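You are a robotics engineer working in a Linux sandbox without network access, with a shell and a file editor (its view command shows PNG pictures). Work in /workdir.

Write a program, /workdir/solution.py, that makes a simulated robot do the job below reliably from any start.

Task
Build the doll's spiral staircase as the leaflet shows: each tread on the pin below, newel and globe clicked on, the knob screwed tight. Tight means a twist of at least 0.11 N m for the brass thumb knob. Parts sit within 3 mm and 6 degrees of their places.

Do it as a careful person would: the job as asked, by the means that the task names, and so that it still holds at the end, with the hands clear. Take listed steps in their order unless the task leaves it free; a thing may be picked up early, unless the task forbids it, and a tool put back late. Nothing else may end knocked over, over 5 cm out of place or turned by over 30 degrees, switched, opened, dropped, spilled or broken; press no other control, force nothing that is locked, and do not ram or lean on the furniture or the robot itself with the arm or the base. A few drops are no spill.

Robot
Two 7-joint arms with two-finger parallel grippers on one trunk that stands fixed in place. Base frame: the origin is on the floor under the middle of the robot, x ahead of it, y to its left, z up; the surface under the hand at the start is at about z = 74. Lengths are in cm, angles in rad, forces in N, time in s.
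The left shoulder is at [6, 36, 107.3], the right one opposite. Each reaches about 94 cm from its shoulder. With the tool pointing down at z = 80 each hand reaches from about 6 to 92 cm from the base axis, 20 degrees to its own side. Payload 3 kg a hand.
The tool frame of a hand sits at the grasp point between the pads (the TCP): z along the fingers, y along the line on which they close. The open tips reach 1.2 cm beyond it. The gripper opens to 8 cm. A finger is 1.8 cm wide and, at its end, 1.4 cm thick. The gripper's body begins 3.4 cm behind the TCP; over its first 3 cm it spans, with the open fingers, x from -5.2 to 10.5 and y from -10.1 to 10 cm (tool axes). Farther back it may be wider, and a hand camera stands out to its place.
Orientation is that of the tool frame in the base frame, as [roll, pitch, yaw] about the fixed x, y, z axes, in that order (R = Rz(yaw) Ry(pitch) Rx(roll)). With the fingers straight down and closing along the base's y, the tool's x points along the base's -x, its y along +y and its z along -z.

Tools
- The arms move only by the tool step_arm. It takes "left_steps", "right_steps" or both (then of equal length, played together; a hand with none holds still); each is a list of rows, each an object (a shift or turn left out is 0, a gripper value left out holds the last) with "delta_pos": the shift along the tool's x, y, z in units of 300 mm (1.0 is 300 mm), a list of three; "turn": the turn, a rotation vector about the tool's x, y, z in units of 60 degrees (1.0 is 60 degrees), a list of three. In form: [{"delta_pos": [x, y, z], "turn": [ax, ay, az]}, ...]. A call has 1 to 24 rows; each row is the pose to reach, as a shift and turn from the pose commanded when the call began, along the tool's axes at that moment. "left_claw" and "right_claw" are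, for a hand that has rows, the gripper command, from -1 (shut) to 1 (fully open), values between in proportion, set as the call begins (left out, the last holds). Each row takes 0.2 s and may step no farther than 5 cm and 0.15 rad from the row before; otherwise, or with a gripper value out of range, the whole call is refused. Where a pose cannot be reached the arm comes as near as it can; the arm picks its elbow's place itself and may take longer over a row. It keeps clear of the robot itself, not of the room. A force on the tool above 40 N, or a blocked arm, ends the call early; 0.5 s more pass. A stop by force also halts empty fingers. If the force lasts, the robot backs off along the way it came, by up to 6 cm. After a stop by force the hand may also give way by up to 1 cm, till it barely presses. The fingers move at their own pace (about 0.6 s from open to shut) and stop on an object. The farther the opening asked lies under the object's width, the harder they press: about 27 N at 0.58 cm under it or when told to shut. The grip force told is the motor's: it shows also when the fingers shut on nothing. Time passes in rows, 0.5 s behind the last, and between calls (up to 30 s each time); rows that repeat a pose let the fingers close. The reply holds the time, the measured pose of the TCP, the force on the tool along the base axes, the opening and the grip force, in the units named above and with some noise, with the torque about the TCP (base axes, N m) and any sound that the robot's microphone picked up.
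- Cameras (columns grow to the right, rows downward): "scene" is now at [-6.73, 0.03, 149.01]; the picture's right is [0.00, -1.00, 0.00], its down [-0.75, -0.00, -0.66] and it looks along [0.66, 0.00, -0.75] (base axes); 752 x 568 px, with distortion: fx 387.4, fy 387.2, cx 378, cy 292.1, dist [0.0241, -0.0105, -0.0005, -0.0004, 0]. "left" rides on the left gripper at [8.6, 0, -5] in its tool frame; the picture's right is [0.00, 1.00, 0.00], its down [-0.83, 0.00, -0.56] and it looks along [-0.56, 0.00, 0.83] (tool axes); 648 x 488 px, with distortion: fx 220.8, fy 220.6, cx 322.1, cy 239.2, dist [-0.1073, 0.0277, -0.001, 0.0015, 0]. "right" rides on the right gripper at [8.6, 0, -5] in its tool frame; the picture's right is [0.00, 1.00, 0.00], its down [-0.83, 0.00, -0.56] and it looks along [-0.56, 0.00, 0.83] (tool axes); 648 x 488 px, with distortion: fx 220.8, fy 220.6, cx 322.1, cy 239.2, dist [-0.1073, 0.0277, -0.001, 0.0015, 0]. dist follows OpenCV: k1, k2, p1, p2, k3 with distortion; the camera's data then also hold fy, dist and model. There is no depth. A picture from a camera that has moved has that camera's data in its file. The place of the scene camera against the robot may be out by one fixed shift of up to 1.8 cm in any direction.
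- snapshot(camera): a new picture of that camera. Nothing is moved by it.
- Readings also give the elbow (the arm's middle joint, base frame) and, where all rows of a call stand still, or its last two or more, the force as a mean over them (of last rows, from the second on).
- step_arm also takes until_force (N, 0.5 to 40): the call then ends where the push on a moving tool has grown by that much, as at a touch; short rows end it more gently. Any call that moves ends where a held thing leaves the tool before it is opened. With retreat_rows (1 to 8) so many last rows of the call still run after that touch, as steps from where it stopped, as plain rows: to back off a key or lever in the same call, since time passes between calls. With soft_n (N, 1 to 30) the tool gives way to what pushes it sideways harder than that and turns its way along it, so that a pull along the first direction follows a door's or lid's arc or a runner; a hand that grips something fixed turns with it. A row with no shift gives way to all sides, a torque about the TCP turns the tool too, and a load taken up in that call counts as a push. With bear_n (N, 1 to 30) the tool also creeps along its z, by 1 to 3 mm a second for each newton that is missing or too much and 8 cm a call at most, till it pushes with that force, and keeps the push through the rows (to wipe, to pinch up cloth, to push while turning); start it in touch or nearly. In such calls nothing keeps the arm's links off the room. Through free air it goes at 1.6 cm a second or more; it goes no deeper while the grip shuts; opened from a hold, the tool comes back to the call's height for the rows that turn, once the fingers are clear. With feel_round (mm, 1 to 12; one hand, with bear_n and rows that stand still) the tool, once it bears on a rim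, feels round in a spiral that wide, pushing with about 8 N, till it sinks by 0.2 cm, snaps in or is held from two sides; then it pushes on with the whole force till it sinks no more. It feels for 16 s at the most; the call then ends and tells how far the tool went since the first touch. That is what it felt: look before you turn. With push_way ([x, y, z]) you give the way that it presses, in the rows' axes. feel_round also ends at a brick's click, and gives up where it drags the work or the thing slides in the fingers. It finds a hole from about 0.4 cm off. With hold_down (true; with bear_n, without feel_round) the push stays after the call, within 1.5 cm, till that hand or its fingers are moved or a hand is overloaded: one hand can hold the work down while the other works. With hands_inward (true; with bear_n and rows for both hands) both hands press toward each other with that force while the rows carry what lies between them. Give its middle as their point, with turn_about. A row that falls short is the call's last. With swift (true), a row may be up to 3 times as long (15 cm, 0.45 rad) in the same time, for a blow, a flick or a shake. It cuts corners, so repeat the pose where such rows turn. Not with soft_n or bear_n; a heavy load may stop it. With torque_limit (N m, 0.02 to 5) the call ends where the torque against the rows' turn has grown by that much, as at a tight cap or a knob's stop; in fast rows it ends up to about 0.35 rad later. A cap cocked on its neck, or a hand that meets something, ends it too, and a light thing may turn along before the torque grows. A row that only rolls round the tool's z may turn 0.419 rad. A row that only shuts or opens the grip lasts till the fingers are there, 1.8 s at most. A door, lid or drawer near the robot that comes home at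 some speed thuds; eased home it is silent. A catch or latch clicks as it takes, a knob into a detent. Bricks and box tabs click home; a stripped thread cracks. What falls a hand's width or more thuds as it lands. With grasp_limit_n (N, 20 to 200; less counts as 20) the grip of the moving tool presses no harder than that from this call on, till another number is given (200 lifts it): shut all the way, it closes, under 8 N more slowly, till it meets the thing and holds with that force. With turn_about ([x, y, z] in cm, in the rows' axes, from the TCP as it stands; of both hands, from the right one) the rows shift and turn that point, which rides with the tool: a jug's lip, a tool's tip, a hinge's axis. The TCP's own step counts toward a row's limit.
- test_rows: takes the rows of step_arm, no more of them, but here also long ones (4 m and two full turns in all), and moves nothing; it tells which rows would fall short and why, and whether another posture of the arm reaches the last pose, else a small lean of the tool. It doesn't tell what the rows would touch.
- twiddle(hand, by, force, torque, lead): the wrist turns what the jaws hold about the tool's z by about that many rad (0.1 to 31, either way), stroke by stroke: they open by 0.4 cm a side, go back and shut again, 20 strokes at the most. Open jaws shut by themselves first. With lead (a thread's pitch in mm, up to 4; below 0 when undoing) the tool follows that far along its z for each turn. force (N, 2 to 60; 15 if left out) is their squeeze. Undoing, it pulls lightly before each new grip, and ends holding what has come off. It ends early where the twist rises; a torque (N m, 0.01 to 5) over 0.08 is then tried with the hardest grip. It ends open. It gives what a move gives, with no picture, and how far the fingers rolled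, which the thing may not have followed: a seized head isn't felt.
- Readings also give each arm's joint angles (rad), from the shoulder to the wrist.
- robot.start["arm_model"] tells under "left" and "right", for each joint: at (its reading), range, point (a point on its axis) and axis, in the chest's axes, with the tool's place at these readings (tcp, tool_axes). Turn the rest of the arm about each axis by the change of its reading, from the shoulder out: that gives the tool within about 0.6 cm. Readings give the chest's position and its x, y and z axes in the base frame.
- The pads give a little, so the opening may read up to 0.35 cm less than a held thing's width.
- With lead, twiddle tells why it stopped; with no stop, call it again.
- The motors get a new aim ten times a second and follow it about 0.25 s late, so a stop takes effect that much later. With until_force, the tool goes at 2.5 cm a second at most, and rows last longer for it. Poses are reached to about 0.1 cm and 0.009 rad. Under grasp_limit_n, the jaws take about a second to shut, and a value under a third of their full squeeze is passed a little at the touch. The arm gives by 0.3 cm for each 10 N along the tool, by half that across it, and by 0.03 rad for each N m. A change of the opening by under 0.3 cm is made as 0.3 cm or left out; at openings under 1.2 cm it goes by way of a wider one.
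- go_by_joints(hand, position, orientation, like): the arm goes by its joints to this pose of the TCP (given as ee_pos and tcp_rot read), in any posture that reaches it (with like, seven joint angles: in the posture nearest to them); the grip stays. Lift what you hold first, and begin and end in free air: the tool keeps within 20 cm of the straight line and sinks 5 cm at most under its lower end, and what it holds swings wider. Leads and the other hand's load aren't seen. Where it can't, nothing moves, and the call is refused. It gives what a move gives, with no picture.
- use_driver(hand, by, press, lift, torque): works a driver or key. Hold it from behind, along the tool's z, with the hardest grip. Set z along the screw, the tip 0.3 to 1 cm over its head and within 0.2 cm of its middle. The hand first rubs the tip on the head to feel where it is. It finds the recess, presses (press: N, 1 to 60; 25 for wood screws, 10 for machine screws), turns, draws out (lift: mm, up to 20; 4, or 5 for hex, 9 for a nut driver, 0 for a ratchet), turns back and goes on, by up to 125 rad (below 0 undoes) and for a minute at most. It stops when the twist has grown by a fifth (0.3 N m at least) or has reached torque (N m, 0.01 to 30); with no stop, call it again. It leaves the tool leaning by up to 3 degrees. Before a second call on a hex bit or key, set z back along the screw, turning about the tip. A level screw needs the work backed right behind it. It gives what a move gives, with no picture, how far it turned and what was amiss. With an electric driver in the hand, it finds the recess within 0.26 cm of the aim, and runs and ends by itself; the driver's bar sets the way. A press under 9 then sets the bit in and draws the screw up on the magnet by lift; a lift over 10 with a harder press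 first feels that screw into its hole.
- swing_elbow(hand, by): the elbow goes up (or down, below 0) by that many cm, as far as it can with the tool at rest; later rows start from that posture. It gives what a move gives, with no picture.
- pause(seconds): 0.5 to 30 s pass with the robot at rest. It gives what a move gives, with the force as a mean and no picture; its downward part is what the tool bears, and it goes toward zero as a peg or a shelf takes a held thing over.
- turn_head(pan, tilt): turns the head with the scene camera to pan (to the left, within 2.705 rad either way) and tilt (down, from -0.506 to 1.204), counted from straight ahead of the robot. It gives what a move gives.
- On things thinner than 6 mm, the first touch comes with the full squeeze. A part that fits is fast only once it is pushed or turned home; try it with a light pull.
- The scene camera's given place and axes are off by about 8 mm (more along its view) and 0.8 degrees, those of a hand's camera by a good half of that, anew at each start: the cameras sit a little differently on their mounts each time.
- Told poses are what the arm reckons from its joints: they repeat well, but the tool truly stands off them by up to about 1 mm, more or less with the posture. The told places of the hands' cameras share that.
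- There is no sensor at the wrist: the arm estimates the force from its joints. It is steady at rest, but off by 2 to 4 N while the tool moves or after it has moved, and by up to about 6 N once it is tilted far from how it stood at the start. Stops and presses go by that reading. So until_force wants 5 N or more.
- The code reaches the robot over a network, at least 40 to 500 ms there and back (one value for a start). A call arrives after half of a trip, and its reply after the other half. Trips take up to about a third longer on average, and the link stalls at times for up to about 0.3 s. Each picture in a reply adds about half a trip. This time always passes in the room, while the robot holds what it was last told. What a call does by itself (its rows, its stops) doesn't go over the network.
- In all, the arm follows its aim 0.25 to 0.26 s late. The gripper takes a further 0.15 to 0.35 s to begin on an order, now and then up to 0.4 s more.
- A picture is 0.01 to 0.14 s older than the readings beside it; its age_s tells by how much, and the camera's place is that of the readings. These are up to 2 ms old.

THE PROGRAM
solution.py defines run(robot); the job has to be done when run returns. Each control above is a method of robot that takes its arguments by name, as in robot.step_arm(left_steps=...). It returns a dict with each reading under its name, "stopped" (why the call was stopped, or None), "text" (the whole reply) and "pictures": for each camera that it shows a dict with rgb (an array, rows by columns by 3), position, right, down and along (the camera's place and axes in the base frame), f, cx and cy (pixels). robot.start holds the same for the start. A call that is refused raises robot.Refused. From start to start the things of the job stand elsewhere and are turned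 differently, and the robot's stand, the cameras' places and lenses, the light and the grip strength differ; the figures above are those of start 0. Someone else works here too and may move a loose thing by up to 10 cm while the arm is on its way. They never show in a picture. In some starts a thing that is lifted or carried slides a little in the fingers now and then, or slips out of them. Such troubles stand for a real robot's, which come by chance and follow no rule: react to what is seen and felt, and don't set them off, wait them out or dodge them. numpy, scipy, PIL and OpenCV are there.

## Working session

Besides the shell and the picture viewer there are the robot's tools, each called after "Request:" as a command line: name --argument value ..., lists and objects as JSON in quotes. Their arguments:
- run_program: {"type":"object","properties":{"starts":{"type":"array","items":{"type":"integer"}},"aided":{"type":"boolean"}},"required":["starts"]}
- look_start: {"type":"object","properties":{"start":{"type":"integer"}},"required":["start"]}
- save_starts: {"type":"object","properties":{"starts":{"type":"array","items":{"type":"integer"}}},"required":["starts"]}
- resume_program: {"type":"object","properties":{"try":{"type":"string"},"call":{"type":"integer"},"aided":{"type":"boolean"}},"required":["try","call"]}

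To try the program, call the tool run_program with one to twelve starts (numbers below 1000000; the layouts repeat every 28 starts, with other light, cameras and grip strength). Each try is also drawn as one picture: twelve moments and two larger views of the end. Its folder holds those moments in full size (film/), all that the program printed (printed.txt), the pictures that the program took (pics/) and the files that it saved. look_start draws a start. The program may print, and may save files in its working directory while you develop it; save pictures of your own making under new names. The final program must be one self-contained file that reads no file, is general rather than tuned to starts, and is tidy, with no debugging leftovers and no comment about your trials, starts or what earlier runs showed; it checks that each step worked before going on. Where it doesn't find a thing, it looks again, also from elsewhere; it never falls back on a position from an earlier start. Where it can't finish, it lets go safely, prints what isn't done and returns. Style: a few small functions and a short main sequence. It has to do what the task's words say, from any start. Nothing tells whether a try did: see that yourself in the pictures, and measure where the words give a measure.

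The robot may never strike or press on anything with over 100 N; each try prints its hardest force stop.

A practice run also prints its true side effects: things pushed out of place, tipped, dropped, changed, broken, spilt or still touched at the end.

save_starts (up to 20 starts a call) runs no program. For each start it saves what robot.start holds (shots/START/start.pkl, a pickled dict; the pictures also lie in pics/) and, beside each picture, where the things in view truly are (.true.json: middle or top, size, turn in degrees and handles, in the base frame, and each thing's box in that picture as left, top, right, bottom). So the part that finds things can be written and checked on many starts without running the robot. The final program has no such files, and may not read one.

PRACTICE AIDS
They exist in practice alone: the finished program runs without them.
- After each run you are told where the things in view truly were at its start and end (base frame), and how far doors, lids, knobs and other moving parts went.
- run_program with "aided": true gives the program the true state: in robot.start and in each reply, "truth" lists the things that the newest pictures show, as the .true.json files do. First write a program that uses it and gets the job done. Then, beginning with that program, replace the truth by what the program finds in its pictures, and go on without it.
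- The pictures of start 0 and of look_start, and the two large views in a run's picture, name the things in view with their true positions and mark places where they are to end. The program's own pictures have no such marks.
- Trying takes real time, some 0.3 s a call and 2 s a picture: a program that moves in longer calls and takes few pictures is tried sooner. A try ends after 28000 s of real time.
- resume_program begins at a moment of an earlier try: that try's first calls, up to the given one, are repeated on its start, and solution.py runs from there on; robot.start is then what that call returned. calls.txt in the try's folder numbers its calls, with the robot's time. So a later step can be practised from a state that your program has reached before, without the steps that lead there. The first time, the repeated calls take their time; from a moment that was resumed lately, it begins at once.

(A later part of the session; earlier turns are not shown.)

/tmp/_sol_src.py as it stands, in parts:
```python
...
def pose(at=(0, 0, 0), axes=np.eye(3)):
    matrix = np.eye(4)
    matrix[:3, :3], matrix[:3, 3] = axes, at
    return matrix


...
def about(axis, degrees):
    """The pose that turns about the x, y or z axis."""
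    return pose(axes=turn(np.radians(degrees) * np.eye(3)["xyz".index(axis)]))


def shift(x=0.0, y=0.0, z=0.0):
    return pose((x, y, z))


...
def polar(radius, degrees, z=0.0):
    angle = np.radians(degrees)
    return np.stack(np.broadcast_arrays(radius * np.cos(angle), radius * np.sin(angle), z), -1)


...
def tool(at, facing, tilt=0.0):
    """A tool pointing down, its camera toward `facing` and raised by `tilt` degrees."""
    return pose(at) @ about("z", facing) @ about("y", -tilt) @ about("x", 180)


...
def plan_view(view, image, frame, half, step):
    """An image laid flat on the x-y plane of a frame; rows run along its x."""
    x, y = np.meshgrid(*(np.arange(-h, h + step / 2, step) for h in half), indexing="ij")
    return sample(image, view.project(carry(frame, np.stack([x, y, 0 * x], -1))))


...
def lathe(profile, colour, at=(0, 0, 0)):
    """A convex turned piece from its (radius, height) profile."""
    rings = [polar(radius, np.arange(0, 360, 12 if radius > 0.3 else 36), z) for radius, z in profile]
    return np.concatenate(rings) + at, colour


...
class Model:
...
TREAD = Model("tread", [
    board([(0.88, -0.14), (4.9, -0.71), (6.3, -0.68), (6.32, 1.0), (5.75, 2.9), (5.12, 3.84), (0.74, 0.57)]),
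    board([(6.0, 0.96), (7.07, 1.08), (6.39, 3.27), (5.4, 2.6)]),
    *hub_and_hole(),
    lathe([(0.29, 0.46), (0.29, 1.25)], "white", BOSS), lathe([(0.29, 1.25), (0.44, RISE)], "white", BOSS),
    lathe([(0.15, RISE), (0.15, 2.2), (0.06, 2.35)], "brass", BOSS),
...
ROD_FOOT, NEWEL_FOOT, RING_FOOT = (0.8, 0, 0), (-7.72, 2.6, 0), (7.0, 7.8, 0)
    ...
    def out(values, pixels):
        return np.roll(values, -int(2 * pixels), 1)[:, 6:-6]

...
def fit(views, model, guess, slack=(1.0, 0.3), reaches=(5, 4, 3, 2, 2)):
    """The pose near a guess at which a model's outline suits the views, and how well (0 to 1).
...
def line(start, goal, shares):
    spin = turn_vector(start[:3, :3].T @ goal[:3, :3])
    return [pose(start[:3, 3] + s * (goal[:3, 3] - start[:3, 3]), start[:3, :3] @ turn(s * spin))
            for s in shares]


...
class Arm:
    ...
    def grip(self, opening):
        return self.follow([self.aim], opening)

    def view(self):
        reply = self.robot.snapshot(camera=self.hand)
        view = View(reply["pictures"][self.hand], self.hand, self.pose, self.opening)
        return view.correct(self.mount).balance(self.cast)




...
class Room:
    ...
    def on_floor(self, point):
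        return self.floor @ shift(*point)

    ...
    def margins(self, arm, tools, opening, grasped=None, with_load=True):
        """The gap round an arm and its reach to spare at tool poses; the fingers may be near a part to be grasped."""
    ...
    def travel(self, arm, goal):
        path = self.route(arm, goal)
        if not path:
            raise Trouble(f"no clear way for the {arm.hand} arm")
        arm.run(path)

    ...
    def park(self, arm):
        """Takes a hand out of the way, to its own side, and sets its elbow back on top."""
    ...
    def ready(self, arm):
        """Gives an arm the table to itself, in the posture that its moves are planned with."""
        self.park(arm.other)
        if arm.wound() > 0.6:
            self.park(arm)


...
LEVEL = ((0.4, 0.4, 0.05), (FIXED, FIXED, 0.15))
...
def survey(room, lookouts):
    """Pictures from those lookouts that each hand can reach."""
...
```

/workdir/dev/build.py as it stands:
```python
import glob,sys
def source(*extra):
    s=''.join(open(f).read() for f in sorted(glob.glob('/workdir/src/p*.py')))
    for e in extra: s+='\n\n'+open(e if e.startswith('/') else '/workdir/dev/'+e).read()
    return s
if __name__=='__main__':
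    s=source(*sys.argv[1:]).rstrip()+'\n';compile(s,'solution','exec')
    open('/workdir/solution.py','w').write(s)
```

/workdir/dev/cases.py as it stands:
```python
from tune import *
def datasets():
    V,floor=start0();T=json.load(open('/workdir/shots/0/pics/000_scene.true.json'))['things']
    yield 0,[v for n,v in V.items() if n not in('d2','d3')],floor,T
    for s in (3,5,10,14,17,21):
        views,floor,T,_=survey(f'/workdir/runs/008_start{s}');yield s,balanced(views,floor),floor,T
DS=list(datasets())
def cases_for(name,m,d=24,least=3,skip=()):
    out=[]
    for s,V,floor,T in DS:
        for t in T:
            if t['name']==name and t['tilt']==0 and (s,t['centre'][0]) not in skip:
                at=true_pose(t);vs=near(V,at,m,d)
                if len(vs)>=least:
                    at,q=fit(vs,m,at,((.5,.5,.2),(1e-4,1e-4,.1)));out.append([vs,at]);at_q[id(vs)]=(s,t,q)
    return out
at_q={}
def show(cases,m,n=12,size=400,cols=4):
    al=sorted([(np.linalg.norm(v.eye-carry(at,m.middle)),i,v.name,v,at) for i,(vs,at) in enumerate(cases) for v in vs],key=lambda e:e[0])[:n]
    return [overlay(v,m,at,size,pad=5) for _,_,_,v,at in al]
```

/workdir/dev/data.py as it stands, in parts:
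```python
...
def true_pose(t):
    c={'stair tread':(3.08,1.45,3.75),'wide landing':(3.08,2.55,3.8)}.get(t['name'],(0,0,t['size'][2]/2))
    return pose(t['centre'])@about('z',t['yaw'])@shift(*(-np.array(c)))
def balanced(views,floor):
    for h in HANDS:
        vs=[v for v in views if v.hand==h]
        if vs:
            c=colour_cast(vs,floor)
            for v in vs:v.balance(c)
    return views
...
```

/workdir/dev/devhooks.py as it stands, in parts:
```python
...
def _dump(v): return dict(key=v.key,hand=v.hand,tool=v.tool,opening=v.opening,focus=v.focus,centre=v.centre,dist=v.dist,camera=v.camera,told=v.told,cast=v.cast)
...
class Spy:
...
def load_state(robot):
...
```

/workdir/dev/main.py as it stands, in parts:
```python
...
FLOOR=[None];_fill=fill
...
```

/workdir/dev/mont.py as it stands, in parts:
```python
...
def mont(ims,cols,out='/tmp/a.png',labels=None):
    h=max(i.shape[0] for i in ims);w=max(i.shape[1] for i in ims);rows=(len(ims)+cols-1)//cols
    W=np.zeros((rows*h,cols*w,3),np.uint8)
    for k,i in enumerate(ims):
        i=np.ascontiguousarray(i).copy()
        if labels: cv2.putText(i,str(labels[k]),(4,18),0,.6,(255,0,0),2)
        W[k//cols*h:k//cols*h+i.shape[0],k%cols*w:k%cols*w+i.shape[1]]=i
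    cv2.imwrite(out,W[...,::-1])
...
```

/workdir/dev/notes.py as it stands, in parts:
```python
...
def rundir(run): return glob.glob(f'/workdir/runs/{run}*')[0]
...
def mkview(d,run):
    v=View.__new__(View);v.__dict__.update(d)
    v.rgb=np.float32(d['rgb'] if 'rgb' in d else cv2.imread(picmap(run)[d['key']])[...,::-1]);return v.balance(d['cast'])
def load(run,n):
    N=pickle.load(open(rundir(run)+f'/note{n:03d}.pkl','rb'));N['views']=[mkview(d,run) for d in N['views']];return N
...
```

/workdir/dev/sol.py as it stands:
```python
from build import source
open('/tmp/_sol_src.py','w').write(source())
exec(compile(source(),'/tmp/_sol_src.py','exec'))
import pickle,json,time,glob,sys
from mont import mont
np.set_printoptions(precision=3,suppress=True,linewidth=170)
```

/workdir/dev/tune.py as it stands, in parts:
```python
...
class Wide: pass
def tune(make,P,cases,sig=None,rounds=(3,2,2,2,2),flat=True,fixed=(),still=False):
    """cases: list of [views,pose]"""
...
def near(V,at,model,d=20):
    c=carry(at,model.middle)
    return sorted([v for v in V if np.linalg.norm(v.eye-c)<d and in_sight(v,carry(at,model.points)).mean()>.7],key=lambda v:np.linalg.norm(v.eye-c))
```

View /workdir/start0/pics/000_scene.png

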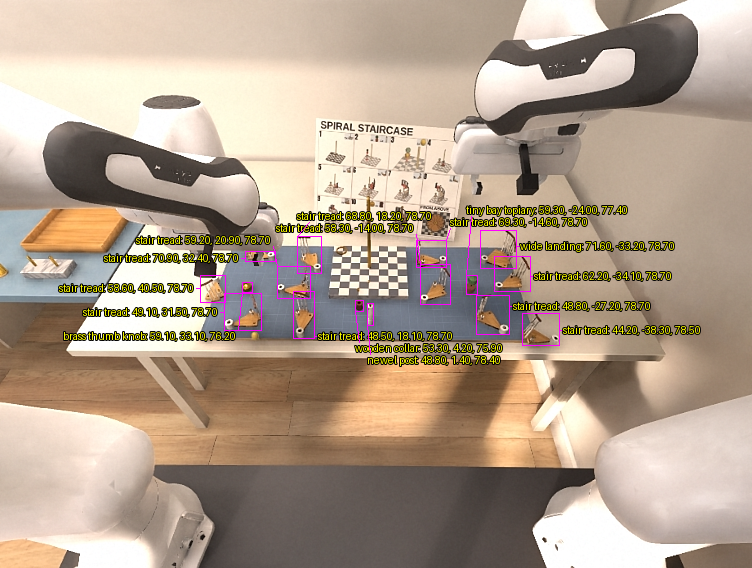

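```bash
cd /workdir; sed -n 3p runs/018_start0/printed.txt; sed -n 57,84p runs/018_start0/printed.txt | cut -c1-200; sed -n 178,230p runs/018_start0/printed.txt | cut -c1-200 | tail -42; ls runs/018_start0 | grep -v note | head -30
```

```text
floor [65.471  1.98  76.453] 0.014413877967385401
PLAN c170 tread z0.0 right rail 55 score 2.40 from [ 46.5 -29.8  75.1] lean 0 (0s)
[35] c174 refit tread at [ 46.42 -29.72  75.11] [ 0.1  0.2 23.4] d [-0.1   0.09  0.02] [ 0.1  0.2 -0.2] q 0.57
[36] c176 refit tread at [ 46.42 -29.72  75.14] [-0.   0.  23.5] d [-0.01  0.    0.03] [-0.1 -0.2  0.1] q 0.57
[37] c185 hold tread d [0.05 0.07 0.05] [ 0.7 -0.7 -1. ] q 0.56 w [-0.07, -3.48, 20.73, -0.3, -0.5, -178.7] g 0.36
[38] c185 look_at_guide rod tip at [66.23  1.9  98.69] [-0. -0.  0.] d [-0.04 -0.09 -0.02] [-0. -0. -0.] q 0.79
[39] c189 hold tread d [0.01 0.01 0.02] [ 0.1  0.  -0.2] q 0.50 w [0.77, -0.08, 20.44, 0.1, -0.1, -179.8] g 0.36
[40] c194 hold tread d [0.1  0.08 0.02] [-0.1  0.3 -0.7] q 0.46 w [0.81, -0.07, 0.1, 0.4, -0.6, -179.8] g 0.36
[41] c199 refit tread at [66.3   1.9  76.52] [  -0.2   -0.2 -179.9] d [ 0.07  0.01 -0.03] [-0.2 -0.2  0.1] q 0.45
STATE call 200 time 376.1
PLAN c200 tread z1.5 right rail 55 score 2.42 from [ 44.2 -41.1  74.4] lean 10 (1s)
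[42] c204 refit tread at [ 44.33 -41.11  74.37] [10.1  0.1 64. ] d [ 0.1  -0.05 -0.  ] [-0.1  0.1 -0.1] q 0.52
[43] c206 refit tread at [ 44.33 -41.08  74.35] [10.3 -0.  63.9] d [ 0.01  0.03 -0.03] [ 0.2 -0.1 -0.1] q 0.53
[44] c215 hold tread d [-0.09 -0.21 -0.11] [ 1.9 -0.2  0.3] q 0.52 w [1.86, -3.3, 20.67, 1.0, -0.6, -148.5] g 0.34
[45] c215 look_at_guide rod tip at [66.1   2.07 98.69] [ 0. -0.  0.] d [-0.17  0.09 -0.01] [ 0. -0. -0.] q 0.74
[46] c219 hold tread d [ 0.03 -0.08 -0.02] [0.4 0.2 0.5] q 0.55 w [0.66, 0.11, 20.41, 0.3, -0.5, -149.9] g 0.34
[47] c224 hold tread d [ 0.12 -0.03 -0.05] [ 0.1  0.  -0. ] q 0.34 w [0.69, 0.12, 1.52, 0.0, 0.2, -150.1] g 0.34
[48] c229 refit tread at [66.14  2.11 78.09] [   2.6    0.7 -149.2] d [0.04 0.03 0.11] [2.6 0.7 0.8] q 0.43
STATE call 230 time 440.4
PLAN c230 tread z3.0 left rail 55 score 2.38 from [61.8 41.8 75. ] lean 0 (0s)
[49] c236 refit tread at [61.87 41.93 75.05] [ -0.1  -0.5 177.6] d [0.05 0.14 0.03] [-0.1 -0.5  0.1] q 0.53
[50] c238 refit tread at [61.87 41.92 75.05] [ -0.1  -0.5 177.7] d [-0. -0.  0.] [-0.  -0.1  0. ] q 0.52
[51] c248 hold tread d [-0.05 -0.18 -0.23] [ 1.8 -0.3  0.5] q 0.52 w [3.24, -2.33, 20.9, 1.5, 0.1, -119.0] g 0.34
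[52] c248 look_at_guide rod tip at [66.17  1.99 98.7 ] [0. 0. 0.] d [-0.1   0.01 -0.01] [0. 0. 0.] q 0.70
[53] c252 hold tread d [ 0.09 -0.14 -0.06] [0.9 0.4 0.9] q 0.56 w [0.71, 0.14, 20.49, 0.9, -0.6, -119.7] g 0.34
   STOP 255 step_arm stopped in row 12 (left 
[54] c256 hold tread d [ 0.06 -0.06 -0.04] [ 0.6  0.4 -0. ] q 0.42 w [0.72, 0.08, 3.16, 0.1, -0.6, -119.5] g 0.34
[55] c261 refit tread at [66.2   2.05 79.64] [  -0.5   -1.  -119.6] d [0.02 0.06 0.03] [-0.5 -1.   0.3] q 0.41
STATE call 262 time 520.3
[137] c577 hold tread d [-0.08 -0.02  0.05] [-0. -0. -0.] q 0.39 w [0.66, -0.14, 8.26, 0.2, 0.1, -60.0] g 0.35
   STOP 579 step_arm stopped in row 9 (right 
[138] c580 hold tread d [ 0.16 -0.01 -0.1 ] [0. 0. 0.] q 0.39 w [0.71, -0.12, 6.57, 0.1, 0.1, -58.6] g 0.35
[139] c582 hold tread d [-0.24  0.05  0.17] [-0.3 -0.2 -0.2] q 0.41 w [0.68, -0.13, 7.42, -0.3, -0.1, -58.3] g 0.35
   STOP 584 step_arm stopped in row 7 (right 
[140] c585 hold tread d [ 0.1  -0.02 -0.08] [ 0. -0. -0.] q 0.37 w [0.72, -0.12, 7.1, -0.4, -0.2, -61.2] g 0.35
[141] c587 hold tread d [-0.12  0.04  0.09] [-0.3 -0.2  0.1] q 0.40 w [0.69, -0.07, 8.14, -0.5, -0.2, -61.6] g 0.35
   STOP 589 step_arm stopped in row 6 (right 
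[142] c590 hold tread d [-0.17 -0.08  0.05] [ 0.7 -0.3  0.5] q 0.42 w [0.6, -0.03, 6.87, 0.5, 1.2, -57.1] g 0.35
[143] c592 hold tread d [-0.07  0.06  0.09] [-0.5 -0.  -0.3] q 0.40 w [0.55, -0.02, 7.85, 0.0, 0.5, -57.1] g 0.35
   STOP 594 step_arm stopped in row 9 (right 
[144] c595 hold tread d [ 0.21 -0.19 -0.19] [ 1.2 -0.1  1.3] q 0.39 w [0.6, -0.02, 6.96, 1.2, 1.6, -62.4] g 0.35
[145] c597 hold tread d [-0.01  0.07  0.02] [-0.5  0.1 -0.6] q 0.38 w [0.59, -0.05, 8.11, 0.8, 0.8, -62.6] g 0.35
   TROUBLE c597 the tread does not go down into its place
the tread does not go down into its place; looking again
[146] c604 hold tread d [-0.07  0.03  0.03] [ 0.  0. -0.] q 0.62 w [-18.6, -28.39, 0.45, -0.0, 0.0, -0.3] g 0.34
   STOP 605 step_arm stopped in row 17 (right
[147] c610 refit tread at [ 46.79 -26.43  75.04] [-0.3  0.3  0.1] d [-0.11  0.05  0.08] [-0.3  0.3  0.1] q 0.57
STOCK c655 lacks [] col[53.3, 4.2, 76.0] kno[59.1, 33.1, 76.2] tre[68.8, 18.1, 78.7] tre[49.9, -24.8, 78.8] tre[49.2, 31.5, 78.7] tre[58.3, -14.0, 78.8] tre[69.4, -14.6, 78.7] tre[70.9, 32.4, 78.7] tr
PLAN c655 tread z6.0 left rail 55 score 1.91 from [47.3 34.4 75.1] lean 0 (0s)
[148] c660 refit tread at [47.26 34.38 75.09] [  0.3  -0.1 -83. ] d [-0.08 -0.01  0.03] [ 0.3 -0.1  0. ] q 0.55
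[149] c662 refit tread at [47.25 34.39 75.1 ] [  0.3   0.1 -83.1] d [-0.01  0.    0.  ] [-0.1  0.2 -0.1] q 0.54
[150] c670 hold tread d [-0.08 -0.17 -0.11] [1.6 0.2 0.5] q 0.45 w [4.14, 1.08, 20.8, 1.0, 1.2, -59.0] g 0.32
[151] c670 look_at_guide rod tip at [66.15  1.96 98.7 ] [0. 0. 0.] d [-0.12 -0.02 -0.  ] [ 0.  0. -0.] q 0.65
[152] c675 hold tread d [ 0.06 -0.1  -0.06] [ 0.5 -0.1  0.8] q 0.46 w [0.62, -0.02, 20.48, 0.6, 0.7, -59.8] g 0.32
[153] c679 hold tread d [ 0.13 -0.13 -0.07] [0.9 0.4 0.8] q 0.39 w [0.62, 0.01, 6.25, 0.9, 0.7, -59.7] g 0.32
[154] c684 refit tread at [66.12  1.98 82.87] [  2.    2.  -59.2] d [-0.03  0.01  0.16] [2.  2.  0.8] q 0.44
STATE call 685 time 1436.9
PLAN c685 tread z7.5 right rail 55 score 2.32 from [ 46.8 -26.3  75.1] lean 0 (0s)
[155] c692 refit tread at [ 46.85 -26.41  75.12] [-0.3  0.2 -0.1] d [ 0.03 -0.08  0.04] [-0.3  0.2 -0.7] q 0.56
[156] c694 refit tread at [ 46.84 -26.4   75.13] [0.1 0.1 0.2] d [-0.01  0.01  0.  ] [ 0.4 -0.1  0.3] q 0.57
[157] c701 hold tread d [-0.13 -0.16 -0.09] [ 1.3 -0.2  0.3] q 0.46 w [3.17, 2.56, 20.64, -0.2, 1.0, -29.1] g 0.34
[158] c701 look_at_guide rod tip at [66.13  1.87 98.69] [-0.  0.  0.] d [-0.14 -0.11 -0.01] [-0.  0.  0.] q 0.70
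   STOP 704 step_arm stopped in row 14 (right
[159] c705 hold tread d [ 0.04 -0.07 -0.02] [ 0.5 -0.1  0.7] q 0.50 w [0.66, -0.1, 21.0, 0.1, 1.0, -30.1] g 0.34
   STOP 708 step_arm stopped in row 11 (right
[160] c709 hold tread d [ 0.13 -0.23 -0.13] [1.7 0.6 1. ] q 0.43 w [0.56, -0.11, 7.89, 1.1, 1.5, -29.4] g 0.32
[161] c714 refit tread at [66.12  1.87 84.52] [  0.9   2.5 -28.6] d [-0.01  0.01  0.17] [1.  2.5 1.4] q 0.43
PLAN c714 tread z7.5 right rail 55 score 1.95 from [66.1  1.9 84.5] lean 3 (0s)
[162] c717 refit tread at [66.11  1.91 84.55] [  1.1   2.7 -28.9] d [-0.01  0.03  0.03] [ 0.2  0.2 -0.3] q 0.44
[163] c719 refit tread at [66.11  1.9  84.54] [  1.2   2.8 -28.7] d [ 0. -0. -0.] [0.  0.  0.2] q 0.45
[164] c727 hold tread d [-0.14 -0.14 -0.  ] [1.2 1.  0.5] q 0.45 w [3.19, 2.65, 20.63, 1.2, 1.0, -29.6] g 0.34
calls.txt
film
film.png
joints.txt
pics
printed.txt
solution.py
state051.pkl
state091.pkl
state113.pkl
state170.pkl
state200.pkl
state230.pkl
state262.pkl
state290.pkl
state685.pkl
views.pkl
```

```bash
cd /workdir; cat dev/data.py dev/mont.py dev/crop.py; python dev/notes.py 018 -w 62 70 71 72 73
```

```text
from sol import *
import os
def survey(path):
    cache=path+'/cal.pkl'
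    out,oj=pickle.load(open(path+'/survey.pkl','rb'))
    views=[View(o['pic'],o['hand'],o['tool']).balance(np.ones(3)) for o in out]
    if os.path.exists(cache): floor,m=pickle.load(open(cache,'rb'))
    else:
        floor,m=calibrate(views,74);pickle.dump((floor,m),open(cache,'wb'))
    T={}
    for v,o in zip(views,out):
        v.correct(m[v.hand]);v.name=o['name']
        for t in o['truth'] or []: T[(t['name'],tuple(t['centre']))]=t
    return views,floor,list(T.values()),oj
MODELS={'stair tread':TREAD,'wide landing':LANDING,'wooden collar':COLLAR,'tiny bay topiary':TOPIARY,'brass thumb knob':KNOB,'newel post':NEWEL}
def true_pose(t):
    c={'stair tread':(3.08,1.45,3.75),'wide landing':(3.08,2.55,3.8)}.get(t['name'],(0,0,t['size'][2]/2))
    return pose(t['centre'])@about('z',t['yaw'])@shift(*(-np.array(c)))
def balanced(views,floor):
    for h in HANDS:
        vs=[v for v in views if v.hand==h]
        if vs:
            c=colour_cast(vs,floor)
            for v in vs:v.balance(c)
    return views
def start0():
    X=np.load('/workdir/dev/cal_start0.npy');V={}
    for run in ('005_start0','006_start0'):
        for n,p in pickle.load(open(f'/workdir/runs/{run}/pics.pkl','rb')).items():
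            if n[0]=='h':continue
            h=p.get('hand') or ('left' if n[0]=='d' else 'right')
            v=View(p,h);A=np.c_[[0,1,0],[-.8264,0,-.563],[-.563,0,.8264]]
            v.tool=v.told@inverse(pose((8.55,0,-5.03),A));v.name=n
            V[n]=v.correct(X[6:12] if h=='right' else X[12:18])
    cache='/workdir/dev/cal_s0.pkl'
    if not os.path.exists(cache): pickle.dump(calibrate(list(V.values()),74),open(cache,'wb'))
    floor,m=pickle.load(open(cache,'rb'))
    for v in V.values(): v.correct(m[v.hand])
    balanced([v for n,v in V.items() if n[0] in 'rl'],floor)
    for h,k in (('left','l0'),('right','r0')):
        c=colour_cast([v for n,v in V.items() if n[0]==h[0]],floor)
        for v in V.values():
            if v.hand==h:v.balance(c)
    return V,floor
PAL=dict(wood=(255,0,255),white=(255,0,0),mahogany=(0,255,0),clay=(0,255,0),leaf=(255,255,0),brass=(0,0,255),yellow=(0,0,255),shade=(0,255,255))
def overlay(v,model,at,size=480,found=False,pad=8):
    px=v.project(carry(at,model.points));c=(px.min(0)+px.max(0))/2;h=(px.max(0)-px.min(0)).max()/2+pad
    s=size/(2*h);M=np.array([[s,0,size/2-s*c[0]],[0,s,size/2-s*c[1]]])
    im=cv2.warpAffine(np.clip(v.rgb,0,255).astype(np.uint8),M,(size,size),flags=cv2.INTER_CUBIC)
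    P,N,Cc=outline(v,model,at)
    if len(P):
        sp=v.project(carry(at,P))
        if found:
            g,w=edges(v,sp,N,Cc,2)
            for q,ww in zip(sp+g[:,None]*N,w):
                if ww>.25:cv2.circle(im,tuple(np.int32((M@[*q,1])*8)),8,(255,255,255),-1,cv2.LINE_AA,3)
        for q,k in zip(sp,Cc): cv2.circle(im,tuple(np.int32((M@[*q,1])*8)),8,PAL[list(COLOURS)[k]],-1,cv2.LINE_AA,3)
    return im[::-1,::-1]
import pickle,sys,cv2,numpy as np
def mont(ims,cols,out='/tmp/a.png',labels=None):
    h=max(i.shape[0] for i in ims);w=max(i.shape[1] for i in ims);rows=(len(ims)+cols-1)//cols
    W=np.zeros((rows*h,cols*w,3),np.uint8)
    for k,i in enumerate(ims):
        i=np.ascontiguousarray(i).copy()
        if labels: cv2.putText(i,str(labels[k]),(4,18),0,.6,(255,0,0),2)
        W[k//cols*h:k//cols*h+i.shape[0],k%cols*w:k%cols*w+i.shape[1]]=i
    cv2.imwrite(out,W[...,::-1])
if __name__=='__main__':
    P=pickle.load(open(sys.argv[1],'rb'));N=sys.argv[2:]
    mont([P[n]['rgb'][::-1,::-1] for n in N],3,labels=N)
import pickle,sys,cv2,numpy as np
from mont import mont
def crop(rgb,x,y,w,h,s,grid=True):
    """rotated-180 picture crop with ticks in rotated coordinates"""
    im=cv2.resize(np.ascontiguousarray(rgb[::-1,::-1][y:y+h,x:x+w]),None,fx=s,fy=s,interpolation=cv2.INTER_CUBIC)
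    if grid:
        for u in range((x+19)//20*20,x+w,20):
            X=int((u-x+.5)*s);cv2.line(im,(X,0),(X,8),(255,0,0),1);cv2.putText(im,str(u),(X-12,20),0,.4,(255,0,0),1)
        for v in range((y+19)//20*20,y+h,20):
            Y=int((v-y+.5)*s);cv2.line(im,(0,Y),(8,Y),(255,0,0),1);cv2.putText(im,str(v),(10,Y+4),0,.4,(255,0,0),1)
    return im
```

View /tmp/a.png

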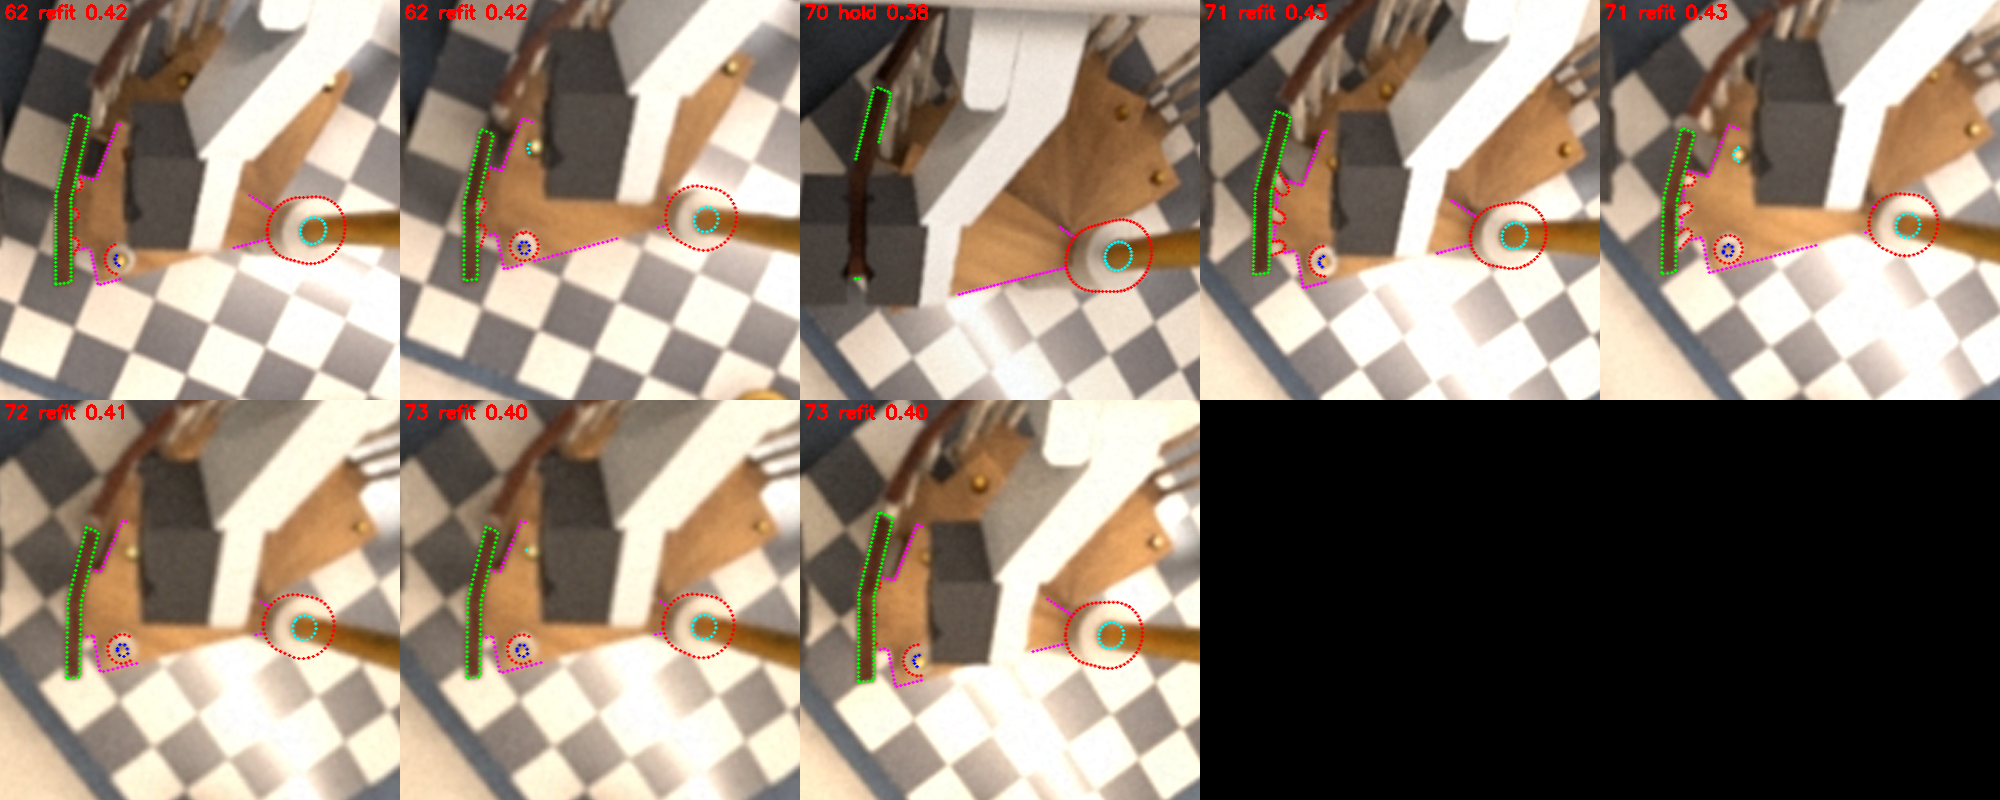

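```bash
cd /workdir; cat > /tmp/x.py <<'E'
def run(robot):
    robot=Spy(robot);room,more=load_state(robot);FLOOR[0]=room.floor
    arm=room.arms[0];room.ready(arm);arm.grip(8);out=[]
    rod=room.on_floor(ROD_FOOT)
    for f,z,t,r in ((100,9,-45,4.5),(115,10,-40,5),(100,23,-50,4)):
        goal=rod@tool(polar(r,f,z),f,t)
        print(room.margins(arm,[goal],8))
        try: room.travel(arm,goal)
        except Trouble: continue
        v=arm.view();out.append(dict(_dump(v),rgb=np.uint8(v.rgb)))
        for t in robot.last.get('truth') or []:
            if 'tread' in t['name'] and t['centre'][2]>79.5: print(t)
    pickle.dump((out,room.floor),open('side.pkl','wb'))
    room.park(arm)
E
python dev/build.py devhooks.py main.py /tmp/x.py
```

```text
(no output)
```

Request:
resume_program --try "018_start0" --call 685 --aided true

```text
start 0: the program ran to its end; ended at 1465 s after 11 calls; force stops 0; side effects: none; picture: runs/019_start0/film.png
truly, at the start (base frame, cm): stair tread middle [48.5, 18.1, 78.7], turned -17.0 degrees; stair tread middle [62.2, -34.1, 78.7], turned -79.0 degrees; stair tread middle [49.1, 31.5, 78.7], turned -83.0 degrees; stair tread middle [48.8, -27.2, 78.7], turned 23.0 degrees; stair tread middle [59.2, 20.9, 78.7], turned -105.0 degrees; stair tread middle [58.3, -14.0, 78.7], turned -63.0 degrees; stair tread middle [58.6, 40.5, 78.7], turned 178.0 degrees; stair tread middle [44.2, -38.3, 78.5], turned 64.0 degrees; stair tread middle [68.8, 18.2, 78.7], turned 16.0 degrees; stair tread middle [69.3, -14.6, 78.7], turned 71.0 degrees; stair tread middle [70.9, 32.4, 78.7], turned 60.0 degrees; wide landing middle [71.6, -33.2, 78.7], turned -109.0 degrees; wooden collar middle [53.3, 4.2, 75.9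], turned -150.0 degrees; tiny bay topiary middle [59.3, -24.0, 77.4], turned -22.0 degrees; brass thumb knob middle [59.1, 33.1, 76.2], turned 56.0 degrees; newel post middle [48.8, 1.4, 78.4], turned -90.0 degrees
truly, at the end (base frame, cm): stair tread middle [67.7, -1.3, 84.7], turned -90.0 degrees; stair tread middle [62.1, -34.1, 78.7], turned -79.0 degrees; stair tread middle [69.2, -0.1, 86.3], turned -59.0 degrees; stair tread middle [63.1, 0.5, 80.1], turned 179.0 degrees; stair tread middle [49.9, -24.8, 78.7], turned 0.0 degrees; stair tread middle [58.3, -14.0, 78.7], turned -63.0 degrees; stair tread middle [65.9, -1.6, 83.2], turned -120.0 degrees; stair tread middle [64.2, -1.0, 81.6], turned -150.0 degrees; stair tread middle [68.8, 18.2, 78.7], turned 16.0 degrees; stair tread middle [69.3, -14.6, 78.7], turned 71.0 degrees; stair tread middle [70.9, 32.4, 78.7], turned 60.0 degrees; wide landing middle [71.6, -33.2, 78.7], turned -109.0 degrees; wooden collar middle [53.3, 4.2, 75.9], turned -150.0 degrees; tiny bay topiary middle [72.4, 9.7, 78.8], turned -161.0 degrees; brass thumb knob middle [59.1, 33.1, 76.2], turned 56.0 degrees; newel post middle [57.7, 4.6, 79.8], turned -151.0 degrees
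(array([1.805]), array([14.202]))
{'name': 'stair tread', 'centre': [67.7, -1.3, 84.7], 'size': [8.1, 4.8, 7.5], 'yaw': -90.0, 'tilt': 3, 'foot_top_z': [80.8, 88.7]}
{'name': 'stair tread', 'centre': [69.2, -0.1, 86.3], 'size': [8.1, 4.8, 7.5], 'yaw': -59.0, 'tilt': 3, 'foot_top_z': [82.4, 90.3]}
{'name': 'stair tread', 'centre': [63.1, 0.5, 80.1], 'size': [8.1, 4.8, 7.5], 'yaw': 179.0, 'tilt': 0, 'foot_top_z': [76.3, 83.8]}
{'name': 'stair tread', 'centre': [65.9, -1.6, 83.2], 'size': [8.1, 4.8, 7.5], 'yaw': -120.0, 'tilt': 3, 'foot_top_z': [79.2, 87.1]}
{'name': 'stair tread', 'centre': [64.2, -1.0, 81.6], 'size': [8.1, 4.8, 7.5], 'yaw': -150.0, 'tilt': 3, 'foot_top_z': [77.7, 85.5]}
(array([1.258]), array([9.539]))
{'name': 'stair tread', 'centre': [67.7, -1.3, 84.7], 'size': [8.1, 4.8, 7.5], 'yaw': -90.0, 'tilt': 3, 'foot_top_z': [80.8, 88.7]}
{'name': 'stair tread', 'centre': [69.2, -0.1, 86.3], 'size': [8.1, 4.8, 7.5], 'yaw': -59.0, 'tilt': 3, 'foot_top_z': [82.4, 90.3]}
{'name': 'stair tread', 'centre': [63.1, 0.5, 80.1], 'size': [8.1, 4.8, 7.5], 'yaw': 179.0, 'tilt': 0, 'foot_top_z': [76.3, 83.8]}
{'name': 'stair tread', 'centre': [65.9, -1.6, 83.2], 'size': [8.1, 4.8, 7.5], 'yaw': -120.0, 'tilt': 3, 'foot_top_z': [79.2, 87.1]}
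{'name': 'stair tread', 'centre': [64.2, -1.0, 81.6], 'size': [8.1, 4.8, 7.5], 'yaw': -150.0, 'tilt': 3, 'foot_top_z': [77.7, 85.5]}
(array([3.]), array([14.471]))
{'name': 'stair tread', 'centre': [67.7, -1.3, 84.7], 'size': [8.1, 4.8, 7.5], 'yaw': -90.0, 'tilt': 3, 'foot_top_z': [80.8, 88.7]}
{'name': 'stair tread', 'centre': [69.2, -0.1, 86.3], 'size': [8.1, 4.8, 7.5], 'yaw': -59.0, 'tilt': 3, 'foot_top_z': [82.4, 90.3]}
{'name': 'stair tread', 'centre': [63.1, 0.5, 80.1], 'size': [8.1, 4.8, 7.5], 'yaw': 179.0, 'tilt': 0, 'foot_top_z': [76.3, 83.8]}
{'name': 'stair tread', 'centre': [65.9, -1.6, 83.2], 'size': [8.1, 4.8, 7.5], 'yaw': -120.0, 'tilt': 3, 'foot_top_z': [79.2, 87.1]}
{'name': 'stair tread', 'centre': [64.2, -1.0, 81.6], 'size': [8.1, 4.8, 7.5], 'yaw': -150.0, 'tilt': 3, 'foot_top_z': [77.7, 85.5]}
```

```bash
cd /workdir; cat > /tmp/v.py <<'E'
import sys;sys.path.insert(0,'/workdir/dev')
from notes import *
out,floor=pickle.load(open(rundir(sys.argv[1])+'/side.pkl','rb'));ims=[]
rod=floor@shift(*ROD_FOOT)
for d in out[:int(sys.argv[2])]:
    v=mkview(d,None);e=v.eye-rod[:3,3];a=np.degrees(np.arctan2(e[1],e[0]))
    # vertical plane through the rod, square to the view
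    fr=pose(rod[:3,3])@about('z',a)@shift(z=float(sys.argv[3]))@pose(axes=np.c_[[0,0,-1],[0,1,0],[1,0,0]])
    im=np.uint8(plan_view(v,v.rgb,fr,(6,7.5),1/64)).copy()
    for z in np.arange(0,24,1.5):
        r=int((6+float(sys.argv[3])-z)*64);cv2.line(im,(480-75,r),(480-62,r),(255,0,0),1);cv2.line(im,(480+62,r),(480+75,r),(255,0,0),1)
    ims.append(im)
mont(ims,2)
E
python /tmp/v.py 019 2 5
```

```text
(no output)
```

View /tmp/a.png

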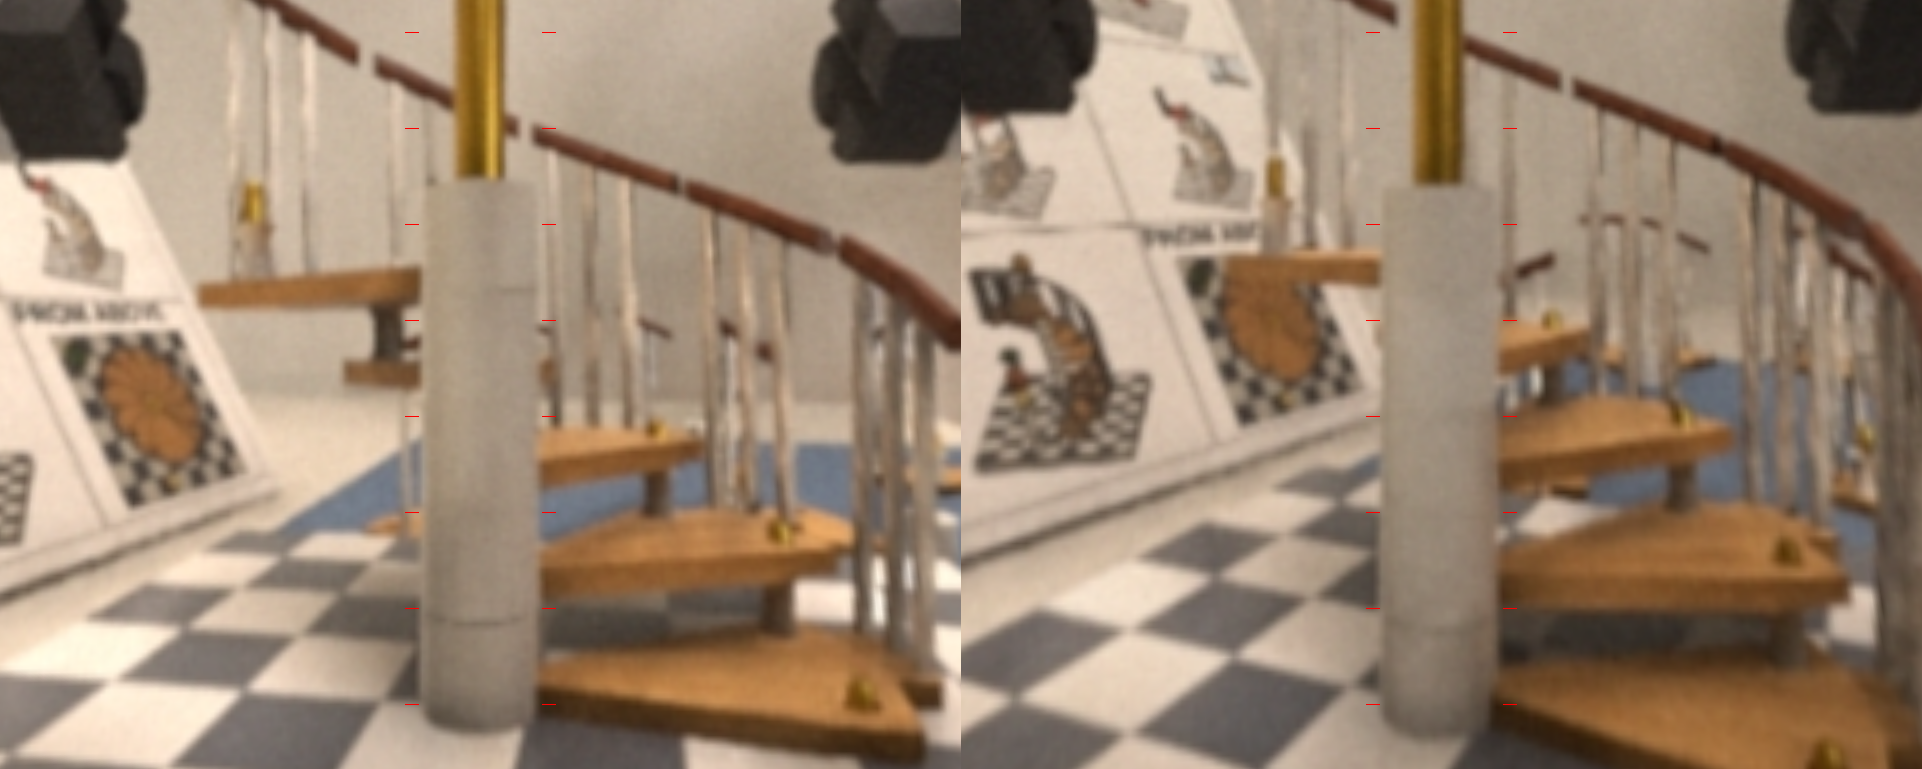

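```bash
cd /workdir; cat dev/tune.py dev/treadpar.py dev/sol.py; python /tmp/v.py 019 3 17 >/dev/null; python - <<'E'
import json
for t in json.load(open('/workdir/shots/0/pics/000_scene.true.json')) if True else []:
    print(t) if not isinstance(t,dict) or 'tread' not in t.get('name','') else None
E
```

```text
"""fits model parameters to calibrated views"""
import sys;sys.path.insert(0,'/workdir/dev')
from data import *
import inspect,sol
_s=inspect.getsource(outline).replace('def outline','def outline2').replace('carry(at, corners)','carry(at, corners[:,:3])').replace('carry(at, points)','carry(at, points[:,:3])')
exec(_s)
class Wide: pass
def tune(make,P,cases,sig=None,rounds=(3,2,2,2,2),flat=True,fixed=(),still=False):
    """cases: list of [views,pose]"""
    keys=[k for k in P if k not in fixed];P=dict(P);P0=dict(P)
    for reach in rounds:
        m=make(**P);w=Wide();ds=[make(**{**P,k:P[k]+1e-4}) for k in keys]
        w.pieces=[(np.concatenate([c]+[(d.pieces[i][0]-c)*1e4 for d in ds],1),col) for i,(c,col) in enumerate(m.pieces)]
        n=len(keys);N=n+6*len(cases);J=[];G=[];W=[]
        for ci,(views,at) in enumerate(cases):
            for v in views:
                pts,nr,col=outline2(v,w,at)
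                if len(pts)<8: continue
                p=pts[:,:3];sp=v.project(carry(at,p));g,wt=edges(v,sp,nr,col,reach)
                j=np.zeros((len(p),N))
                for k in range(n): j[:,k]=((v.project(carry(at,p+1e-3*pts[:,3+3*k:6+3*k]))-sp)*nr).sum(1)*1e3
                for k,way in enumerate(np.eye(6)): j[:,n+6*ci+k]=((v.project(carry(pose(way[:3]*1e-3+at[:3,3],turn(way[3:]*1e-3)@at[:3,:3]),p))-sp)*nr).sum(1)*1e3
                J.append(j);G.append(g);W.append(wt)
        J,G,W=map(np.concatenate,(J,G,W))
        S=np.r_[[(sig or {}).get(k,.1)**-2 for k in keys],np.tile([1,1,10,1e8 if flat else 10,1e8 if flat else 10,10],len(cases))]
        if still:S[n:]=1e9
        dr=np.r_[[P[k]-P0[k] for k in keys],np.zeros(6*len(cases))]
        x=np.zeros(N)
        for tol in np.geomspace(.7*reach,.3*reach,5):
            t=W/(1+((G-J@x)/tol)**2)**2
            H=J.T*t@J+np.diag(S);x=np.linalg.solve(H,J.T*t@G-S*dr)
        for i,k in enumerate(keys):P[k]+=x[i]
        for ci,c in enumerate(cases):
            d=x[n+6*ci:n+6*ci+6];c[1]=pose(c[1][:3,3]+d[:3],turn(d[3:])@c[1][:3,:3])
        r=G-J@x
    sd=np.sqrt(np.diag(np.linalg.inv(H)))
    print('rms',np.sqrt(np.sum(t*r*r)/t.sum()),'q',np.mean(W/(1+r**4)),len(r))
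    print('  '.join(f'{k}={P[k]:.3f}±{sd[i]:.3f}' for i,k in enumerate(keys)))
    return P
def near(V,at,model,d=20):
    c=carry(at,model.middle)
    return sorted([v for v in V if np.linalg.norm(v.eye-c)<d and in_sight(v,carry(at,model.points)).mean()>.7],key=lambda v:np.linalg.norm(v.eye-c))
from cases import *
def make(th,hub_r,hub_h,bore,hole_r,hole_at,ax,ay,bx,by,cx,cy,dx,dy,ex,ey,fx,fy,gx,gy,l1x,l1y,l2x,l2y,boss_a,boss_R,boss_r,cap_r,cap_z,pin_r,pin_z,b1,b2,b3,bR,br,j1,j2,j3,rR,rw,rh,h0,slope):
    B=polar(boss_R,boss_a);H=lambda a:h0+slope*(a-15)
    bd=lambda c:(np.array([(x,y,z) for x,y in c for z in (0,th)]),'wood')
    pcs=[bd([(ax,ay),(bx,by),(cx,cy),(dx,dy),(ex,ey),(fx,fy),(gx,gy)]),bd([(6.0,l1y-.1),(l1x,l1y),(l2x,l2y),(5.4,2.6)]),
      lathe([(hole_r,th)],'shade',(hole_at,0,0)),lathe([(hub_r,0),(hub_r,hub_h)],'white'),lathe([(bore,hub_h)],'shade'),
      lathe([(boss_r,th),(boss_r,cap_z)],'white',B),lathe([(boss_r,cap_z),(cap_r,1.5)],'white',B),lathe([(pin_r,1.5),(pin_r,pin_z-.15),(.06,pin_z)],'brass',B)]
    pcs+=[lathe([(br,th),(br,H(a)-.15)],'white',polar(bR,a)) for a in (b1,b2,b3)]
    for ends in ((j1,j2),(j2,j3)):
        pcs.append((np.array([polar(rR+r,a,H(a)+z) for a in ends for r in (-rw,rw) for z in (-rh,rh)]),'mahogany'))
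    return Model('tread',pcs)
P=dict(th=.42,hub_r=.95,hub_h=1.5,bore=.4,hole_r=.21,hole_at=5.55,ax=.9,ay=-.15,bx=4.9,by=-.72,cx=6.26,cy=-.68,dx=6.3,dy=1.,ex=5.65,ey=2.85,fx=5.1,fy=3.72,gx=.72,gy=.6,l1x=6.88,l1y=1.12,l2x=6.33,l2y=3.0,
 boss_a=30,boss_R=5.55,boss_r=.27,cap_r=.42,cap_z=1.3,pin_r=.15,pin_z=2.25,b1=11.5,b2=19,b3=26.5,bR=6.72,br=.13,j1=1,j2=15,j3=29,rR=6.72,rw=.17,rh=.16,h0=6.58,slope=.05)
from build import source
open('/tmp/_sol_src.py','w').write(source())
exec(compile(source(),'/tmp/_sol_src.py','exec'))
import pickle,json,time,glob,sys
from mont import mont
np.set_printoptions(precision=3,suppress=True,linewidth=170)
time_s
things
```

```bash
cd /workdir; cat > /tmp/tn.py <<'E'
import sys;sys.path.insert(0,'/workdir/dev')
from tune import *
import notes
def make(th,hub_r,hub_h,bore,hole_at,boss_a,boss_R,boss_r,cap_r,cap_z,boss_h,pin_r,pin_z,b1,b2,b3,bR,br,j1,j3,rR,rw,rh,h0,slope):
    B=polar(boss_R,boss_a);H=lambda a:h0+slope*(a-15)/30
    bd=lambda c:(np.array([(x,y,z) for x,y in c for z in (0,th)]),'wood')
    pcs=[bd([(0.88, -0.14), (4.9, -0.71), (6.3, -0.68), (6.32, 1.0), (5.75, 2.9), (5.12, 3.84), (0.74, 0.57)]),bd([(6.0, 0.96), (7.07, 1.08), (6.39, 3.27), (5.4, 2.6)]),
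      lathe([(.23,th)],'shade',(hole_at,0,0)),lathe([(hub_r,0),(hub_r,hub_h)],'white'),lathe([(bore,hub_h)],'shade'),
      lathe([(boss_r,th),(boss_r,cap_z)],'white',B),lathe([(boss_r,cap_z),(cap_r,boss_h)],'white',B),lathe([(pin_r,boss_h),(pin_r,pin_z-.15),(.06,pin_z)],'brass',B)]
    pcs+=[lathe([(br,th),(br,H(a)-.15)],'white',polar(bR,a)) for a in (b1,b2,b3)]
    for ends in ((j1,15),(15,j3)):
        pcs.append((np.array([polar(rR+r,a,H(a)+z) for a in ends for r in (-rw,rw) for z in (-rh,rh)]),'mahogany'))
    m=Wide();m.pieces=pcs;return m
P=dict(th=.46,hub_r=.93,hub_h=1.6,bore=.37,hole_at=5.6,boss_a=30,boss_R=5.6,boss_r=.29,cap_r=.44,cap_z=1.3,boss_h=1.6,pin_r=.15,pin_z=2.4,b1=11,b2=18,b3=25,bR=6.94,br=.17,j1=1.3,j3=28.7,rR=6.94,rw=.15,rh=.18,h0=6.55,slope=1.6)
cases=[]
for st,run in ((s,f'/workdir/runs/008_start{s}') for s in (3,5,10,14,17,21)):
    views,floor,T,_=survey(run);balanced(views,floor)
    for t in T:
        if t['name']=='stair tread' and t['tilt']==0:
            at=true_pose(t);V=near(views,at,TREAD,28)[:4]
            if len(V)>=3: 
                at,q=fit(V,TREAD,at,LEVEL);cases.append([V,at,floor[2,3]])
zs=[c.pop() for c in cases];cases=cases[::2];zs=zs[::2]
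print(len(cases));tune(make,P,cases);print(np.mean([c[1][2,3]-z for c,z in zip(cases,zs)]),zs[::5])
cases=[]
for n in (36,50,57,64,149,156):
    N=notes.load('018',n);cases.append([N['views'],N['at']])
tune(make,P,cases);print([round(c[1][2,3]-76.453,2) for c in cases])
E
python /tmp/tn.py
```

```text
8
rms 0.283472193780054 q 0.5051878833766862 12113
th=0.414±0.015  hub_r=0.918±0.004  hub_h=1.542±0.016  bore=0.367±0.005  hole_at=5.596±0.011  boss_a=29.984±0.067  boss_R=5.596±0.008  boss_r=0.248±0.019  cap_r=0.443±0.008  cap_z=1.300±0.100  boss_h=1.551±0.030  pin_r=0.164±0.009  pin_z=2.379±0.050  b1=10.907±0.052  b2=18.019±0.052  b3=25.048±0.050  bR=6.943±0.005  br=0.172±0.003  j1=1.281±0.072  j3=28.722±0.063  rR=6.937±0.004  rw=0.152±0.003  rh=0.157±0.008  h0=6.441±0.014  slope=1.587±0.018
-1.2854018773861533 [np.float64(76.349224978664), np.float64(76.40717496989919)]
rms 0.2264240233230938 q 0.5497016944875192 2805
th=0.554±0.066  hub_r=0.934±0.007  hub_h=1.518±0.056  bore=0.343±0.007  hole_at=5.592±0.021  boss_a=30.001±0.083  boss_R=5.584±0.016  boss_r=0.400±0.015  cap_r=0.448±0.010  cap_z=1.301±0.100  boss_h=1.589±0.093  pin_r=0.166±0.032  pin_z=2.397±0.099  b1=11.000±0.100  b2=18.000±0.100  b3=25.000±0.100  bR=6.924±0.078  br=0.154±0.078  j1=1.286±0.091  j3=28.662±0.084  rR=6.926±0.011  rw=0.165±0.003  rh=0.150±0.083  h0=6.518±0.083  slope=1.589±0.094
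[np.float64(-1.32), np.float64(-1.43), np.float64(-1.42), np.float64(-1.32), np.float64(-1.37), np.float64(-1.33)]
```

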